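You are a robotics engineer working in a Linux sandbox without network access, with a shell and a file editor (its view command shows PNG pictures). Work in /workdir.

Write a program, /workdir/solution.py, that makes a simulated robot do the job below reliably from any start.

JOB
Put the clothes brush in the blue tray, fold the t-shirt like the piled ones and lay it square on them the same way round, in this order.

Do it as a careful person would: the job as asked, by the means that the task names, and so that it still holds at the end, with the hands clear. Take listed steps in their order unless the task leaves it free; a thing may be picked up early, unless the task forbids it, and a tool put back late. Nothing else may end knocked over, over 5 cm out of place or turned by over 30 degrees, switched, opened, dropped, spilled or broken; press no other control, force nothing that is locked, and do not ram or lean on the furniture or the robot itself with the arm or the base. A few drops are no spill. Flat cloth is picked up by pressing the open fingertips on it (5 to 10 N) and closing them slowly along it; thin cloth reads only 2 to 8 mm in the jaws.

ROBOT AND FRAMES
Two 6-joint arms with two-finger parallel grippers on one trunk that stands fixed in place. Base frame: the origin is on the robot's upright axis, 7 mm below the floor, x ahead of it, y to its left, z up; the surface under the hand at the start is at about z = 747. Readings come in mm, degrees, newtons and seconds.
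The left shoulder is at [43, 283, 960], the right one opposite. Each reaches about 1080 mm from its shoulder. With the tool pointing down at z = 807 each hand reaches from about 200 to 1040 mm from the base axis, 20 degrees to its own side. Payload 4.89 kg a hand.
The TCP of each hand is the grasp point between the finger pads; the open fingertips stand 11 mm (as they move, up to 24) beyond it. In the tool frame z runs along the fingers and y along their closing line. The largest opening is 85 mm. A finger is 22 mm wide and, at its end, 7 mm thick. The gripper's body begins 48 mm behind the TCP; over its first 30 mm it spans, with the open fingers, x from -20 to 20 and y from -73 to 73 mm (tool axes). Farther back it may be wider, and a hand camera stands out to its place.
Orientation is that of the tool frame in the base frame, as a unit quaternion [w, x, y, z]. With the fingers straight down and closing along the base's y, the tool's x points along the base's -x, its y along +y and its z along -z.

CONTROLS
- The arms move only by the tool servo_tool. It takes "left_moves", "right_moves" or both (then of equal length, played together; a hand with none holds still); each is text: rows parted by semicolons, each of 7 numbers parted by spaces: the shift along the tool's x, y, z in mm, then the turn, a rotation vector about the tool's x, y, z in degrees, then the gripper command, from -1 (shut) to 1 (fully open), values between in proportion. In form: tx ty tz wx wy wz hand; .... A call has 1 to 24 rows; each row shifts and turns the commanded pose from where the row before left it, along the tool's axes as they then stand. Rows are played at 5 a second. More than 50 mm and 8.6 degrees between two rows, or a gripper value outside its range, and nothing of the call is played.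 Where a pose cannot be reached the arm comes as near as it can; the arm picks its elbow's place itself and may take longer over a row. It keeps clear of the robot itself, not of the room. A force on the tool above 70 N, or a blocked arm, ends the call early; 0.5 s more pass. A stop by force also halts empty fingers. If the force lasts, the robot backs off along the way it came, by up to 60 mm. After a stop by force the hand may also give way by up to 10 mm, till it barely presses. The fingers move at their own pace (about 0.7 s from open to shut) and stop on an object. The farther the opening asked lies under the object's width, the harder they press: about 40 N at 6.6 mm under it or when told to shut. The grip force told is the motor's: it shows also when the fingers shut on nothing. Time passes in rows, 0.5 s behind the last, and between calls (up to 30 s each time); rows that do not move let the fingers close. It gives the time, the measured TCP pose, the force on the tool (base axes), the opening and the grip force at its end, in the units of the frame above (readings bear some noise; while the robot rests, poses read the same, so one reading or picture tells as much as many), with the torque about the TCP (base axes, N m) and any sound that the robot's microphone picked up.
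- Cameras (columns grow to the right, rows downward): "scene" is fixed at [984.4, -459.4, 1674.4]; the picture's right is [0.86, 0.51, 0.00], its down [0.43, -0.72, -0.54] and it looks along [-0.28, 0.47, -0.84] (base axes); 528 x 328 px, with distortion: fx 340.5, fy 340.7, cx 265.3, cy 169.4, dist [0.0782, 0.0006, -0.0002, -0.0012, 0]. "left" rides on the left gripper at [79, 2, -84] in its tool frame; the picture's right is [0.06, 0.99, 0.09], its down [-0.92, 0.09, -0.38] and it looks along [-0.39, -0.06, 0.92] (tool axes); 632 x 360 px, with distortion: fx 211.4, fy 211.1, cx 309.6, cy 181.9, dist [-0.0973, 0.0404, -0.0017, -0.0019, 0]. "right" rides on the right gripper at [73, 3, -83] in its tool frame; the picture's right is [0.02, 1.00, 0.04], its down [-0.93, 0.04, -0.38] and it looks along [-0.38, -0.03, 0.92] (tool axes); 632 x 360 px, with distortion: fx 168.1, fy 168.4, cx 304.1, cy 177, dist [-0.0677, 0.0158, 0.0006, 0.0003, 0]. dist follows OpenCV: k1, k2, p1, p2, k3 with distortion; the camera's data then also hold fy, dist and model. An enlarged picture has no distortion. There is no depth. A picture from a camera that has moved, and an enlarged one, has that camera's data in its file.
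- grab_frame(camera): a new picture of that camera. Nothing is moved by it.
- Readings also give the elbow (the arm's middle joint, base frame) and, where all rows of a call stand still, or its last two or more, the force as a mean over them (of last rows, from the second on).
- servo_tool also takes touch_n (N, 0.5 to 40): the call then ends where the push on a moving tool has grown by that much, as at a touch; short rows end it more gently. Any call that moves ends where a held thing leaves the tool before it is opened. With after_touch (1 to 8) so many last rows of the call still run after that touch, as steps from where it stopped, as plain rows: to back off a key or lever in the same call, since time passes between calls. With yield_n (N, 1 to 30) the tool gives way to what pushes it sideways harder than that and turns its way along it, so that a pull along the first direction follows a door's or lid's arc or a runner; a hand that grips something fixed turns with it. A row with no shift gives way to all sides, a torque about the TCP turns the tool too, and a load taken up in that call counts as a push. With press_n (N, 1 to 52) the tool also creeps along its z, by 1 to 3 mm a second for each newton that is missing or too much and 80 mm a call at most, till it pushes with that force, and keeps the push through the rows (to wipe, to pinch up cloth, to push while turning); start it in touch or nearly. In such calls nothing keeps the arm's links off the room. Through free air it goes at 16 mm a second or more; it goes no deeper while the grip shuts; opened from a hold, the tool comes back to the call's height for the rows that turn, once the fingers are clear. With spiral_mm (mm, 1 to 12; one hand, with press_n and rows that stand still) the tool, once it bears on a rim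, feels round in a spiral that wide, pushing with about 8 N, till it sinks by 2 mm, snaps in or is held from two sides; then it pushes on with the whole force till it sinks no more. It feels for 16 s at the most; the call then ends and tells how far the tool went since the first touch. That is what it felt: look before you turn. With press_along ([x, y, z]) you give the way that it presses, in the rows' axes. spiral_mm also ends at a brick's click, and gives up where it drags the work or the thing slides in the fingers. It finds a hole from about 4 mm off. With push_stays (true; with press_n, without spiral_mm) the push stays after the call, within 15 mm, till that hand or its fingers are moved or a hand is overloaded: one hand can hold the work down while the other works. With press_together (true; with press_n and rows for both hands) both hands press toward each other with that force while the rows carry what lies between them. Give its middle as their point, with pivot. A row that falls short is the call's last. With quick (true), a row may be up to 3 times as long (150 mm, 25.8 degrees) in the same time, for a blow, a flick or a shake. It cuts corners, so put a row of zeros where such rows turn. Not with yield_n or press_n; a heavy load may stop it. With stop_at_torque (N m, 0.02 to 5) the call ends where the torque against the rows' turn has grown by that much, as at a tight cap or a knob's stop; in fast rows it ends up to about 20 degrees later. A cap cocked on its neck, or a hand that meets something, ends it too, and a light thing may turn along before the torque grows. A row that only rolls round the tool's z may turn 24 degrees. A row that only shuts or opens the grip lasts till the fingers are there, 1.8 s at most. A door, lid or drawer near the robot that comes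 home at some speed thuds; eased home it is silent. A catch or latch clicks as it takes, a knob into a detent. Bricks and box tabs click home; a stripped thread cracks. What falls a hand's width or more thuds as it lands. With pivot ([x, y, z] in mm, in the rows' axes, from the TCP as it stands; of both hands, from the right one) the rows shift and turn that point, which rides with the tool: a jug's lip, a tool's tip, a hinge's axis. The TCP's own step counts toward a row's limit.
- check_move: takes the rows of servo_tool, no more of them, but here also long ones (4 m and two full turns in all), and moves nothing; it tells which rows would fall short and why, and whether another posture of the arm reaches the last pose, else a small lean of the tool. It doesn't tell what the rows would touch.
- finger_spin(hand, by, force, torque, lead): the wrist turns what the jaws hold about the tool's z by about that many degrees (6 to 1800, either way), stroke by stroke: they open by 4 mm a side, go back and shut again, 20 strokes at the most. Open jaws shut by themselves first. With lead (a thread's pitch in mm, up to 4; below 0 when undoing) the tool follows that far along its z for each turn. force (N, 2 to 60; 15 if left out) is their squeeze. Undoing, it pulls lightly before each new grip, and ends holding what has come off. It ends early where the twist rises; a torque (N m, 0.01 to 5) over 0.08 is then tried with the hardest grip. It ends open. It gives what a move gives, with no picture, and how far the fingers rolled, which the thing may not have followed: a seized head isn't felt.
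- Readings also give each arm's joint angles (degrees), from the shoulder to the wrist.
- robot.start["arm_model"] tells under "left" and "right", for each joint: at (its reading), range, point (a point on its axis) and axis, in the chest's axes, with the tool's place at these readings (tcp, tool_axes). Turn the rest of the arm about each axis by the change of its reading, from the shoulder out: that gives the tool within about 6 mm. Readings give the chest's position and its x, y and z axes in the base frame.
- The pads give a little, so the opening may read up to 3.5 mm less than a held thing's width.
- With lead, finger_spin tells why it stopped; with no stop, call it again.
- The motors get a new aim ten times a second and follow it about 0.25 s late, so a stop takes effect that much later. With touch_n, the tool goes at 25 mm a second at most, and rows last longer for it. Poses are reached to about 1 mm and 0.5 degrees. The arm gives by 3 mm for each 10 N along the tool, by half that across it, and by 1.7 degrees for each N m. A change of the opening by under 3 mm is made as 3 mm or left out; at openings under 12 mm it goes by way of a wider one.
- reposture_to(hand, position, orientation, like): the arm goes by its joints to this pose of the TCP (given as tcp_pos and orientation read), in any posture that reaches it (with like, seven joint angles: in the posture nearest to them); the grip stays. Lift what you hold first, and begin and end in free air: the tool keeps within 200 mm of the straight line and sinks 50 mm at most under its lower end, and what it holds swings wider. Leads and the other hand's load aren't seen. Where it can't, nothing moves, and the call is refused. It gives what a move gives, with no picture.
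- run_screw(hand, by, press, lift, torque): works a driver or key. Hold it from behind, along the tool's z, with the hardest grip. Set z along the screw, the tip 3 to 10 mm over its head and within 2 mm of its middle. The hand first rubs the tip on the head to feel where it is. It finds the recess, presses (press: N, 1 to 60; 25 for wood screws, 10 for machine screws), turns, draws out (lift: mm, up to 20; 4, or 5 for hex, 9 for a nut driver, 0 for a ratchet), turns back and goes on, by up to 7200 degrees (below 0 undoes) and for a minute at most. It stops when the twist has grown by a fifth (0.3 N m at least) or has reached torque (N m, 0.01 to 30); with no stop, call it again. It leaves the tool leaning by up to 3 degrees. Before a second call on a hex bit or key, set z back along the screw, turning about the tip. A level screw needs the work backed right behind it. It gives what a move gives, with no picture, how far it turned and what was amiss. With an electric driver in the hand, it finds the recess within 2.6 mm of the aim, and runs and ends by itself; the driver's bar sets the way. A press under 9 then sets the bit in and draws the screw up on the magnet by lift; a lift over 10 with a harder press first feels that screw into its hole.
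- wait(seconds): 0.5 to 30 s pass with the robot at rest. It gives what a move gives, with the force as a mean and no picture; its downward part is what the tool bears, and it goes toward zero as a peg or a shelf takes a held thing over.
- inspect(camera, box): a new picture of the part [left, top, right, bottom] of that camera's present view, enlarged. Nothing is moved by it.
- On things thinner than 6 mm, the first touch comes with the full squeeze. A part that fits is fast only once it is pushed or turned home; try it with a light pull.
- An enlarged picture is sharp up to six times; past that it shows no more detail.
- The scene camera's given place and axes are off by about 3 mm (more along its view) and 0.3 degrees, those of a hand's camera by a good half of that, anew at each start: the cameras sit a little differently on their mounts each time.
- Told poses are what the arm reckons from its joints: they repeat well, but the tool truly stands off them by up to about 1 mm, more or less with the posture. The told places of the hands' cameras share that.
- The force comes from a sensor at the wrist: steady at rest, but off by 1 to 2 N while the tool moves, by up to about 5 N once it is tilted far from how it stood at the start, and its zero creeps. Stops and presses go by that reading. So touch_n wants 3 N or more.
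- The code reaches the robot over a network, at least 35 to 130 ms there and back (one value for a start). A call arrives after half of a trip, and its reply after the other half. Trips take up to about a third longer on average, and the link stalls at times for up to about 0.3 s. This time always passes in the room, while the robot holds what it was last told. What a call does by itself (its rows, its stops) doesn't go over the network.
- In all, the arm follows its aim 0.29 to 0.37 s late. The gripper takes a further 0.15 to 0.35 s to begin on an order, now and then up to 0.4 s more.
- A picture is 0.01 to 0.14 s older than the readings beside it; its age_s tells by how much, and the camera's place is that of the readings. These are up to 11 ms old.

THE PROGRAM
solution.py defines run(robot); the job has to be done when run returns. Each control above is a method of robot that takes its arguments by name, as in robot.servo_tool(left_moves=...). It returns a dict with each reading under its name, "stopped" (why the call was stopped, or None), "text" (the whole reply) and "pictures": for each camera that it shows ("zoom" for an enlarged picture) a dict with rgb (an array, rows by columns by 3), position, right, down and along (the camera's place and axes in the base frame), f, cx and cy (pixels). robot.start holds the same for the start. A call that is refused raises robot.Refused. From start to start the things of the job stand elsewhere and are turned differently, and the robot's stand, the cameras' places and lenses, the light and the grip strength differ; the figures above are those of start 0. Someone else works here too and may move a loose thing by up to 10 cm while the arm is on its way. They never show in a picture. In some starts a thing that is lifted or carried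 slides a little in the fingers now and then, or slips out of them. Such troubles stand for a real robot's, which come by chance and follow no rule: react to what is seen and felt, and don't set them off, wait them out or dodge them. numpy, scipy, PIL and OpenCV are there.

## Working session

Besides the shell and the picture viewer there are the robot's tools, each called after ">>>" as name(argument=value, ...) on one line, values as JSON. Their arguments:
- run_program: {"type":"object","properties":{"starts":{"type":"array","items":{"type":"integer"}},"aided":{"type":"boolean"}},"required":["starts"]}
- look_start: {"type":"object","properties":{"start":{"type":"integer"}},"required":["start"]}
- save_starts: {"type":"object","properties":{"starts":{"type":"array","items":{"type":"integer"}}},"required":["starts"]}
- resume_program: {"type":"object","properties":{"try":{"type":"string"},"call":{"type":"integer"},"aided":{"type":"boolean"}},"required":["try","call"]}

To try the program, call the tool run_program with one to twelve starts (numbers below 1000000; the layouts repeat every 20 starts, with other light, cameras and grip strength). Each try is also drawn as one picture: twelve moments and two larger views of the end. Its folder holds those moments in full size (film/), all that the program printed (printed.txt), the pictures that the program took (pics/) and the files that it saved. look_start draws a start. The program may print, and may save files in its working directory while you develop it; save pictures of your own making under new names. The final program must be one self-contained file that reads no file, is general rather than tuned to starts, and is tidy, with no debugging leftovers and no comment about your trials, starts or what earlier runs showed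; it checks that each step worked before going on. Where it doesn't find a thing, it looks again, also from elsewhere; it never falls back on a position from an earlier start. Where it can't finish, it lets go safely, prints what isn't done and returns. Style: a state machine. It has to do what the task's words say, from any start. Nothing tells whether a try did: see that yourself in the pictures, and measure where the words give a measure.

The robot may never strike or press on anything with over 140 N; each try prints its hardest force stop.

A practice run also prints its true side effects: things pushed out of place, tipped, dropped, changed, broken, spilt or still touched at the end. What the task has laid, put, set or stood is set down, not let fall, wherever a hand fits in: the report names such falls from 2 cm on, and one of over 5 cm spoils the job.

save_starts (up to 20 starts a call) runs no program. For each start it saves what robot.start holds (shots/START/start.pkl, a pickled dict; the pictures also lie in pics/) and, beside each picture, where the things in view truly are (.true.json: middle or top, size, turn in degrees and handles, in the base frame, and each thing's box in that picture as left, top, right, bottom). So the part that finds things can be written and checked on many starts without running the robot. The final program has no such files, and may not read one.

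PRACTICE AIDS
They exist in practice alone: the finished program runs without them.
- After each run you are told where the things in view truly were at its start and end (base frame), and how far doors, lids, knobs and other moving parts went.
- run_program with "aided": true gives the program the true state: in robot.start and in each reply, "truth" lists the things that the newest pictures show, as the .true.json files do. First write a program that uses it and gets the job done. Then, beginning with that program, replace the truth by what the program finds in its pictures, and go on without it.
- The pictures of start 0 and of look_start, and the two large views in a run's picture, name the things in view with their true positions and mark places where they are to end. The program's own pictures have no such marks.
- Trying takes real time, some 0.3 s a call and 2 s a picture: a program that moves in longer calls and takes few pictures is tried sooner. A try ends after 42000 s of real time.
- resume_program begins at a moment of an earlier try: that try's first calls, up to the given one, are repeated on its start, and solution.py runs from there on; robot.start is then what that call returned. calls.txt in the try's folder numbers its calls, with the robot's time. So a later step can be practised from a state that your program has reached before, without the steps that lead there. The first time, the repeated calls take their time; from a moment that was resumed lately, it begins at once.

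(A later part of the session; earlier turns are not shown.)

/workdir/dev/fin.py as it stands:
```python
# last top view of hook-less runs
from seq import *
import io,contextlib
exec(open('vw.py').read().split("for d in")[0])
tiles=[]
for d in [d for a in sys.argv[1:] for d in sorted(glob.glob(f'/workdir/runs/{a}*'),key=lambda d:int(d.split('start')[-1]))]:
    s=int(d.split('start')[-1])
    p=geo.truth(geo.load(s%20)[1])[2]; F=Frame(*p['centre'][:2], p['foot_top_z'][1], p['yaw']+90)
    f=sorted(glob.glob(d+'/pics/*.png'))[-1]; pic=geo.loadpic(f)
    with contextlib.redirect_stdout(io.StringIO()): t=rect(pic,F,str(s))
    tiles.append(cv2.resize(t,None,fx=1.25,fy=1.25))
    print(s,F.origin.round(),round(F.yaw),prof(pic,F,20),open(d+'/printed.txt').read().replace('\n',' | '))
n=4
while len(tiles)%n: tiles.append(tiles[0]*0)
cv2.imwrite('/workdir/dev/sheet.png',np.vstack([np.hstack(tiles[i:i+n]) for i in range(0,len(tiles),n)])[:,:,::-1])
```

>>> run_program(starts=[2012,2013,2014,2015,2016,2017,2018,2019,2020,2021,2022,2023], aided=false)

```text
start 2012: the program ran to its end; ended at 247 s after 146 calls; force stops 0; side effects: none; picture: runs/044_start2012/film.png
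truly, at the start (base frame, mm): clothes brush middle [534.0, -315.0, 754.0], turned 0.0 degrees; blue tray top [759.0, 350.0, 741.0], turned -68.0 degrees; yellow t-shirt middle [638.0, -72.0, 739.0], its own corners (two of the hem, then the upper outer ends) [[362.0, 85.0, 738.0], [397.0, -278.0, 739.0], [791.0, -333.0, 739.0], [738.0, 214.0, 739.0]], the middle of its top edge [861.0, -50.0, 738.0], 100% lying open; blue tray middle [759.0, 350.0, 748.0], turned -68.0 degrees; folded yellow t-shirt middle [486.0, 350.0, 788.0], turned -54.0 degrees; folded yellow t-shirt middle [492.0, 346.0, 767.0], turned -53.0 degrees; folded yellow t-shirt middle [494.0, 354.0, 747.0], turned -56.0 degrees; red tape gun middle [527.0, 616.0, 765.0], turned -21.0 degrees
truly, at the end (base frame, mm): clothes brush middle [762.0, 351.0, 759.0], turned -68.0 degrees; blue tray top [759.0, 350.0, 741.0], turned -68.0 degrees; yellow t-shirt middle [485.0, 342.0, 811.0], its own corners (two of the hem, then the upper outer ends) [[545.0, 422.0, 809.0], [631.0, 335.0, 801.0], [528.0, 354.0, 803.0], [517.0, 375.0, 803.0]], the middle of its top edge [591.0, 413.0, 800.0], 29% lying open
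truly, parts that move: brown carton back wall turns from 90 (shut) to 0 (open) degrees: 178 at the start, 178 to 178 on the way, 178 at the end; brown carton back bottom flap turns from 90 (shut) to 0 (open) degrees: 0 at the start, 0 to 0 on the way, 0 at the end; brown carton back top flap turns from 90 (shut) to 0 (open) degrees: 0 at the start, 0 to 0 on the way, 0 at the end

start 2013: the program ran to its end; ended at 271 s after 154 calls; force stops 0; side effects: none; picture: runs/044_start2013/film.png
truly, at the start (base frame, mm): clothes brush middle [335.0, -276.0, 766.0], turned 7.0 degrees; blue tray top [706.0, 414.0, 753.0], turned -88.0 degrees; yellow t-shirt middle [505.0, -19.0, 752.0], its own corners (two of the hem, then the upper outer ends) [[264.0, 180.0, 751.0], [236.0, -183.0, 751.0], [537.0, -154.0, 772.0], [658.0, 238.0, 751.0]], the middle of its top edge [728.0, -45.0, 751.0], 99% lying open; blue tray middle [706.0, 414.0, 761.0], turned -88.0 degrees; folded yellow t-shirt middle [449.0, 433.0, 801.0], turned -112.0 degrees; folded yellow t-shirt middle [448.0, 420.0, 780.0], turned -110.0 degrees; folded yellow t-shirt middle [455.0, 426.0, 759.0], turned -113.0 degrees
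truly, at the end (base frame, mm): clothes brush middle [708.0, 415.0, 771.0], turned 92.0 degrees; blue tray top [706.0, 414.0, 753.0], turned -88.0 degrees; yellow t-shirt middle [442.0, 435.0, 826.0], its own corners (two of the hem, then the upper outer ends) [[550.0, 411.0, 813.0], [536.0, 337.0, 817.0], [463.0, 413.0, 816.0], [473.0, 433.0, 820.0]], the middle of its top edge [540.0, 390.0, 820.0], 26% lying open
truly, parts that move: brown carton back bottom flap turns from 90 (shut) to 0 (open) degrees: 0 at the start, 0 to 0 on the way, 0 at the end; brown carton back wall turns from 90 (shut) to 0 (open) degrees: 178 at the start, 178 to 178 on the way, 178 at the end; brown carton back top flap turns from 90 (shut) to 0 (open) degrees: 0 at the start, 0 to 0 on the way, 0 at the end

start 2014: the program ran to its end; ended at 244 s after 146 calls; force stops 0; side effects: none; picture: runs/044_start2014/film.png
truly, at the start (base frame, mm): clothes brush middle [380.0, -300.0, 748.0], turned 4.0 degrees; blue tray top [725.0, 375.0, 735.0], turned -73.0 degrees; yellow t-shirt middle [579.0, -59.0, 732.0], its own corners (two of the hem, then the upper outer ends) [[322.0, 127.0, 732.0], [316.0, -237.0, 733.0], [701.0, -336.0, 733.0], [711.0, 213.0, 733.0]], the middle of its top edge [803.0, -63.0, 732.0], 100% lying open; folded yellow t-shirt middle [481.0, 343.0, 782.0], turned -99.0 degrees; folded yellow t-shirt middle [482.0, 330.0, 761.0], turned -98.0 degrees; folded yellow t-shirt middle [488.0, 333.0, 740.0], turned -101.0 degrees; blue tray middle [725.0, 375.0, 742.0], turned -73.0 degrees
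truly, at the end (base frame, mm): clothes brush middle [727.0, 379.0, 753.0], turned 107.0 degrees; blue tray top [725.0, 375.0, 735.0], turned -73.0 degrees; yellow t-shirt middle [475.0, 344.0, 806.0], its own corners (two of the hem, then the upper outer ends) [[589.0, 374.0, 797.0], [563.0, 273.0, 797.0], [517.0, 285.0, 801.0], [528.0, 340.0, 797.0]], the middle of its top edge [596.0, 311.0, 794.0], 29% lying open
truly, parts that move: brown carton back wall turns from 90 (shut) to 0 (open) degrees: 178 at the start, 178 to 178 on the way, 178 at the end

start 2015: the program ran to its end; ended at 267 s after 155 calls; force stops 0; side effects: none; picture: runs/044_start2015/film.png
truly, at the start (base frame, mm): clothes brush middle [492.0, -333.0, 758.0], turned -19.0 degrees; blue tray top [841.0, 328.0, 744.0], turned -96.0 degrees; yellow t-shirt middle [632.0, -71.0, 743.0], its own corners (two of the hem, then the upper outer ends) [[539.0, 49.0, 757.0], [350.0, -219.0, 743.0], [725.0, -356.0, 743.0], [786.0, 189.0, 742.0]], the middle of its top edge [852.0, -94.0, 742.0], 100% lying open; folded yellow t-shirt middle [566.0, 385.0, 792.0], turned -95.0 degrees; folded yellow t-shirt middle [572.0, 380.0, 771.0], turned -94.0 degrees; folded yellow t-shirt middle [575.0, 384.0, 750.0], turned -96.0 degrees; blue tray middle [841.0, 328.0, 752.0], turned -96.0 degrees
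truly, at the end (base frame, mm): clothes brush middle [846.0, 327.0, 763.0], turned 83.0 degrees; blue tray top [841.0, 328.0, 744.0], turned -96.0 degrees; yellow t-shirt middle [566.0, 380.0, 815.0], its own corners (two of the hem, then the upper outer ends) [[678.0, 405.0, 806.0], [666.0, 332.0, 807.0], [603.0, 367.0, 808.0], [609.0, 384.0, 813.0]], the middle of its top edge [686.0, 371.0, 803.0], 27% lying open
truly, parts that move: brown carton right top flap turns from 90 (shut) to 0 (open) degrees: -0 at the start, -0 to -0 on the way, -0 at the end; brown carton back top flap turns from 90 (shut) to 0 (open) degrees: 0 at the start, 0 to 0 on the way, 0 at the end; brown carton back wall turns from 90 (shut) to 0 (open) degrees: 178 at the start, 178 to 178 on the way, 178 at the end; brown carton back bottom flap turns from 90 (shut) to 0 (open) degrees: 0 at the start, 0 to 0 on the way, 0 at the end

start 2016: the program ran to its end; ended at 274 s after 156 calls; force stops 0; side effects: none; picture: runs/044_start2016/film.png
truly, at the start (base frame, mm): clothes brush middle [361.0, -255.0, 762.0], turned -16.0 degrees; blue tray top [748.0, 367.0, 749.0], turned -103.0 degrees; yellow t-shirt middle [559.0, -33.0, 747.0], its own corners (two of the hem, then the upper outer ends) [[303.0, 156.0, 746.0], [441.0, -123.0, 773.0], [670.0, -313.0, 747.0], [694.0, 235.0, 747.0]], the middle of its top edge [778.0, -44.0, 746.0], 99% lying open; folded yellow t-shirt middle [492.0, 413.0, 797.0], turned -86.0 degrees; folded yellow t-shirt middle [498.0, 412.0, 776.0], turned -85.0 degrees; blue tray middle [748.0, 367.0, 757.0], turned -103.0 degrees; folded yellow t-shirt middle [504.0, 417.0, 755.0], turned -87.0 degrees
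truly, at the end (base frame, mm): clothes brush middle [751.0, 366.0, 767.0], turned -103.0 degrees; blue tray top [748.0, 367.0, 749.0], turned -103.0 degrees; yellow t-shirt middle [486.0, 413.0, 819.0], its own corners (two of the hem, then the upper outer ends) [[592.0, 464.0, 812.0], [603.0, 362.0, 817.0], [529.0, 407.0, 813.0], [527.0, 442.0, 814.0]], the middle of its top edge [601.0, 417.0, 809.0], 27% lying open; red tape gun middle [451.0, 685.0, 774.0], turned 34.0 degrees
truly, parts that move: brown carton back wall turns from 90 (shut) to 0 (open) degrees: 178 at the start, 178 to 178 on the way, 178 at the end; brown carton back bottom flap turns from 90 (shut) to 0 (open) degrees: 0 at the start, 0 to 0 on the way, 0 at the end

start 2017: the program ran to its end; ended at 277 s after 163 calls; force stops 0; side effects: none; picture: runs/044_start2017/film.png
truly, at the start (base frame, mm): clothes brush middle [445.0, -416.0, 752.0], turned -11.0 degrees; blue tray top [765.0, 241.0, 739.0], turned -80.0 degrees; yellow t-shirt middle [581.0, -156.0, 737.0], its own corners (two of the hem, then the upper outer ends) [[331.0, 40.0, 736.0], [312.0, -325.0, 738.0], [693.0, -437.0, 737.0], [721.0, 112.0, 737.0]], the middle of its top edge [804.0, -168.0, 736.0], 100% lying open; blue tray middle [765.0, 241.0, 747.0], turned -80.0 degrees; folded yellow t-shirt middle [473.0, 259.0, 787.0], turned -84.0 degrees; folded yellow t-shirt middle [479.0, 258.0, 766.0], turned -83.0 degrees; folded yellow t-shirt middle [485.0, 265.0, 745.0], turned -86.0 degrees
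truly, at the end (base frame, mm): clothes brush middle [767.0, 241.0, 757.0], turned -80.0 degrees; blue tray top [765.0, 241.0, 739.0], turned -80.0 degrees; yellow t-shirt middle [459.0, 257.0, 811.0], its own corners (two of the hem, then the upper outer ends) [[572.0, 331.0, 799.0], [562.0, 216.0, 801.0], [491.0, 247.0, 802.0], [493.0, 263.0, 802.0]], the middle of its top edge [574.0, 267.0, 799.0], 27% lying open
truly, parts that move: brown carton right top flap turns from 90 (shut) to 0 (open) degrees: -0 at the start, -0 to -0 on the way, -0 at the end; brown carton back top flap turns from 90 (shut) to 0 (open) degrees: 0 at the start, 0 to 0 on the way, 0 at the end; brown carton back bottom flap turns from 90 (shut) to 0 (open) degrees: 0 at the start, 0 to 0 on the way, 0 at the end

start 2018: the program ran to its end; ended at 252 s after 145 calls; force stops 0; side effects: none; picture: runs/044_start2018/film.png
truly, at the start (base frame, mm): clothes brush middle [429.0, -445.0, 762.0], turned 6.0 degrees; blue tray top [773.0, 177.0, 749.0], turned -93.0 degrees; yellow t-shirt middle [559.0, -218.0, 747.0], its own corners (two of the hem, then the upper outer ends) [[322.0, -7.0, 746.0], [280.0, -369.0, 748.0], [653.0, -506.0, 747.0], [716.0, 40.0, 747.0]], the middle of its top edge [781.0, -244.0, 746.0], 100% lying open; folded yellow t-shirt middle [543.0, 246.0, 797.0], turned -87.0 degrees; folded yellow t-shirt middle [550.0, 245.0, 776.0], turned -86.0 degrees; folded yellow t-shirt middle [555.0, 251.0, 755.0], turned -89.0 degrees; blue tray middle [773.0, 177.0, 757.0], turned -93.0 degrees
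truly, at the end (base frame, mm): clothes brush middle [778.0, 177.0, 767.0], turned -92.0 degrees; blue tray top [773.0, 177.0, 749.0], turned -93.0 degrees; yellow t-shirt middle [536.0, 248.0, 820.0], its own corners (two of the hem, then the upper outer ends) [[640.0, 273.0, 817.0], [640.0, 191.0, 830.0], [581.0, 247.0, 812.0], [577.0, 269.0, 813.0]], the middle of its top edge [656.0, 259.0, 818.0], 27% lying open
truly, parts that move: brown carton right top flap turns from 90 (shut) to 0 (open) degrees: -0 at the start, -0 to -0 on the way, -0 at the end; brown carton back top flap turns from 90 (shut) to 0 (open) degrees: 0 at the start, 0 to 0 on the way, 0 at the end; brown carton back wall turns from 90 (shut) to 0 (open) degrees: 178 at the start, 178 to 178 on the way, 178 at the end; brown carton back bottom flap turns from 90 (shut) to 0 (open) degrees: 0 at the start, 0 to 0 on the way, 0 at the end

start 2019: the program ran to its end; ended at 291 s after 172 calls; force stops 0; side effects: none; picture: runs/044_start2019/film.png
truly, at the start (base frame, mm): clothes brush middle [604.0, -369.0, 765.0], turned 17.0 degrees; blue tray top [843.0, 369.0, 752.0], turned -85.0 degrees; yellow t-shirt middle [710.0, -95.0, 751.0], its own corners (two of the hem, then the upper outer ends) [[445.0, 68.0, 749.0], [472.0, -296.0, 750.0], [835.0, -349.0, 765.0], [828.0, 184.0, 750.0]], the middle of its top edge [814.0, -76.0, 753.0], 91% lying open; folded yellow t-shirt middle [573.0, 328.0, 799.0], turned -63.0 degrees; folded yellow t-shirt middle [580.0, 322.0, 778.0], turned -62.0 degrees; folded yellow t-shirt middle [582.0, 332.0, 758.0], turned -65.0 degrees; blue tray middle [843.0, 369.0, 759.0], turned -85.0 degrees; red tape gun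 middle [588.0, 571.0, 776.0], turned -15.0 degrees
truly, at the end (base frame, mm): clothes brush middle [843.0, 367.0, 770.0], turned -84.0 degrees; blue tray top [843.0, 369.0, 752.0], turned -85.0 degrees; yellow t-shirt middle [571.0, 318.0, 822.0], its own corners (two of the hem, then the upper outer ends) [[655.0, 418.0, 814.0], [699.0, 319.0, 813.0], [610.0, 339.0, 817.0], [603.0, 332.0, 820.0]], the middle of its top edge [669.0, 370.0, 817.0], 26% lying open
truly, parts that move: brown carton back bottom flap turns from 90 (shut) to 0 (open) degrees: 0 at the start, 0 to 0 on the way, 0 at the end

start 2020: the program ran to its end; ended at 300 s after 180 calls; force stops 0; side effects: none; picture: runs/044_start2020/film.png
truly, at the start (base frame, mm): clothes brush middle [637.0, -349.0, 764.0], turned -18.0 degrees; blue tray top [901.0, 373.0, 751.0], turned -109.0 degrees; yellow t-shirt middle [725.0, -48.0, 750.0], its own corners (two of the hem, then the upper outer ends) [[484.0, 137.0, 749.0], [463.0, -222.0, 749.0], [719.0, -144.0, 757.0], [876.0, 208.0, 749.0]], the middle of its top edge [949.0, -74.0, 749.0], 93% lying open; folded yellow t-shirt middle [624.0, 350.0, 799.0], turned -79.0 degrees; folded yellow t-shirt middle [630.0, 349.0, 778.0], turned -78.0 degrees; folded yellow t-shirt middle [635.0, 356.0, 757.0], turned -81.0 degrees
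truly, at the end (base frame, mm): clothes brush middle [904.0, 373.0, 769.0], turned 71.0 degrees; blue tray top [901.0, 373.0, 751.0], turned -109.0 degrees; yellow t-shirt middle [622.0, 348.0, 824.0], its own corners (two of the hem, then the upper outer ends) [[715.0, 385.0, 826.0], [759.0, 296.0, 818.0], [655.0, 343.0, 823.0], [656.0, 356.0, 818.0]], the middle of its top edge [739.0, 374.0, 810.0], 28% lying open
truly, parts that move: brown carton right wall turns from 90 (shut) to 0 (open) degrees: 2 at the start, 2 to 2 on the way, 2 at the end; brown carton right top flap turns from 90 (shut) to 0 (open) degrees: -0 at the start, -0 to -0 on the way, -0 at the end; brown carton back wall turns from 90 (shut) to 0 (open) degrees: 178 at the start, 178 to 178 on the way, 178 at the end; brown carton back bottom flap turns from 90 (shut) to 0 (open) degrees: 0 at the start, 0 to 0 on the way, 0 at the end; brown carton back top flap turns from 90 (shut) to 0 (open) degrees: 0 at the start, 0 to 0 on the way, 0 at the end

start 2021: the program ran to its end; ended at 258 s after 155 calls; force stops 0; side effects: none; picture: runs/044_start2021/film.png
truly, at the start (base frame, mm): clothes brush middle [291.0, -325.0, 751.0], turned -26.0 degrees; blue tray top [641.0, 346.0, 738.0], turned -107.0 degrees; yellow t-shirt middle [484.0, -92.0, 737.0], its own corners (two of the hem, then the upper outer ends) [[231.0, 101.0, 736.0], [224.0, -263.0, 736.0], [610.0, -361.0, 736.0], [530.0, -5.0, 747.0]], the middle of its top edge [710.0, -89.0, 736.0], 98% lying open; folded yellow t-shirt middle [395.0, 314.0, 786.0], turned -114.0 degrees; folded yellow t-shirt middle [394.0, 306.0, 765.0], turned -113.0 degrees; folded yellow t-shirt middle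 [402.0, 311.0, 744.0], turned -115.0 degrees; blue tray middle [641.0, 346.0, 746.0], turned -107.0 degrees
truly, at the end (base frame, mm): clothes brush middle [642.0, 347.0, 756.0], turned -107.0 degrees; blue tray top [641.0, 346.0, 738.0], turned -107.0 degrees; yellow t-shirt middle [392.0, 315.0, 809.0], its own corners (two of the hem, then the upper outer ends) [[505.0, 299.0, 801.0], [478.0, 227.0, 805.0], [431.0, 284.0, 801.0], [429.0, 325.0, 801.0]], the middle of its top edge [499.0, 274.0, 800.0], 27% lying open; red tape gun middle [406.0, 690.0, 763.0], turned -24.0 degrees

start 2022: the program ran to its end; ended at 262 s after 146 calls; force stops 0; side effects: none; picture: runs/044_start2022/film.png
truly, at the start (base frame, mm): clothes brush middle [415.0, -359.0, 760.0], turned -31.0 degrees; blue tray top [744.0, 349.0, 747.0], turned -97.0 degrees; yellow t-shirt middle [580.0, -91.0, 745.0], its own corners (two of the hem, then the upper outer ends) [[322.0, 91.0, 744.0], [319.0, -273.0, 745.0], [724.0, -288.0, 761.0], [710.0, 179.0, 745.0]], the middle of its top edge [801.0, -98.0, 744.0], 100% lying open; folded yellow t-shirt middle [473.0, 331.0, 794.0], turned -80.0 degrees; folded yellow t-shirt middle [479.0, 330.0, 773.0], turned -79.0 degrees; blue tray middle [744.0, 349.0, 754.0], turned -97.0 degrees; folded yellow t-shirt middle [484.0, 337.0, 753.0], turned -82.0 degrees
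truly, at the end (base frame, mm): clothes brush middle [744.0, 352.0, 765.0], turned 82.0 degrees; blue tray top [744.0, 349.0, 747.0], turned -97.0 degrees; yellow t-shirt middle [465.0, 333.0, 820.0], its own corners (two of the hem, then the upper outer ends) [[551.0, 379.0, 813.0], [572.0, 312.0, 813.0], [513.0, 310.0, 811.0], [508.0, 351.0, 811.0]], the middle of its top edge [592.0, 346.0, 805.0], 28% lying open; red tape gun middle [478.0, 583.0, 771.0], turned -16.0 degrees
truly, parts that move: brown carton back wall turns from 90 (shut) to 0 (open) degrees: 178 at the start, 178 to 178 on the way, 178 at the end; brown carton back top flap turns from 90 (shut) to 0 (open) degrees: 0 at the start, 0 to 0 on the way, 0 at the end; brown carton back bottom flap turns from 90 (shut) to 0 (open) degrees: 0 at the start, 0 to 0 on the way, 0 at the end

start 2023: the program ran to its end; ended at 277 s after 154 calls; force stops 0; side effects: none; picture: runs/044_start2023/film.png
truly, at the start (base frame, mm): clothes brush middle [592.0, -329.0, 759.0], turned 4.0 degrees; blue tray top [745.0, 353.0, 745.0], turned -80.0 degrees; yellow t-shirt middle [635.0, -106.0, 744.0], its own corners (two of the hem, then the upper outer ends) [[357.0, 38.0, 743.0], [401.0, -322.0, 744.0], [739.0, -219.0, 772.0], [732.0, 174.0, 743.0]], the middle of its top edge [858.0, -86.0, 743.0], 98% lying open; folded yellow t-shirt middle [501.0, 292.0, 793.0], turned -71.0 degrees; folded yellow t-shirt middle [507.0, 293.0, 772.0], turned -70.0 degrees; folded yellow t-shirt middle [511.0, 300.0, 751.0], turned -72.0 degrees; blue tray middle [745.0, 353.0, 753.0], turned -80.0 degrees
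truly, at the end (base frame, mm): clothes brush middle [743.0, 351.0, 764.0], turned -80.0 degrees; blue tray top [745.0, 353.0, 745.0], turned -80.0 degrees; yellow t-shirt middle [492.0, 286.0, 815.0], its own corners (two of the hem, then the upper outer ends) [[582.0, 351.0, 810.0], [603.0, 284.0, 811.0], [526.0, 275.0, 808.0], [526.0, 312.0, 808.0]], the middle of its top edge [604.0, 313.0, 805.0], 26% lying open; red tape gun middle [495.0, 601.0, 770.0], turned 27.0 degrees
truly, parts that move: brown carton back wall turns from 90 (shut) to 0 (open) degrees: 178 at the start, 178 to 178 on the way, 178 at the end; brown carton back top flap turns from 90 (shut) to 0 (open) degrees: 0 at the start, 0 to 0 on the way, 0 at the end; brown carton back bottom flap turns from 90 (shut) to 0 (open) degrees: 0 at the start, 0 to 0 on the way, 0 at the end
```

```bash
cd /workdir/dev && cp ../solution.py final_044.py && python3 fin.py 044
```

```text
2012 [486. 350. 799.] 36 L251(-122..129) W217(-109..108) 195/206/217 
2013 [449. 433. 811.] -22 L236(-112..124) W213(-106..107) 196/202/211 
2014 [481. 343. 792.] -9 L255(-126..129) W229(-115..114) 192/216/227 
2015 [566. 385. 802.] -5 L236(-109..127) W206(-107..99) 190/203/207 
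2016 [492. 413. 807.] 4 L242(-119..123) W217(-104..113) 197/206/217 
2017 [473. 259. 797.] 6 L249(-134..115) W224(-113..111) 192/211/224 
2018 [543. 246. 807.] 3 L247(-118..129) W215(-105..110) 199/213/211 
2019 [573. 327. 809.] 27 L229(-115..114) W209(-109..100) 193/203/208 
2020 [624. 350. 809.] 11 L249(-122..127) W215(-107..108) 197/208/216 
2021 [395. 313. 796.] -24 L245(-118..127) W215(-105..110) 189/202/214 
2022 [473. 331. 805.] 10 L252(-128..124) W209(-103..106) 196/204/209 
2023 [501. 292. 803.] 19 L242(-126..116) W212(-111..101) 194/204/211 
```

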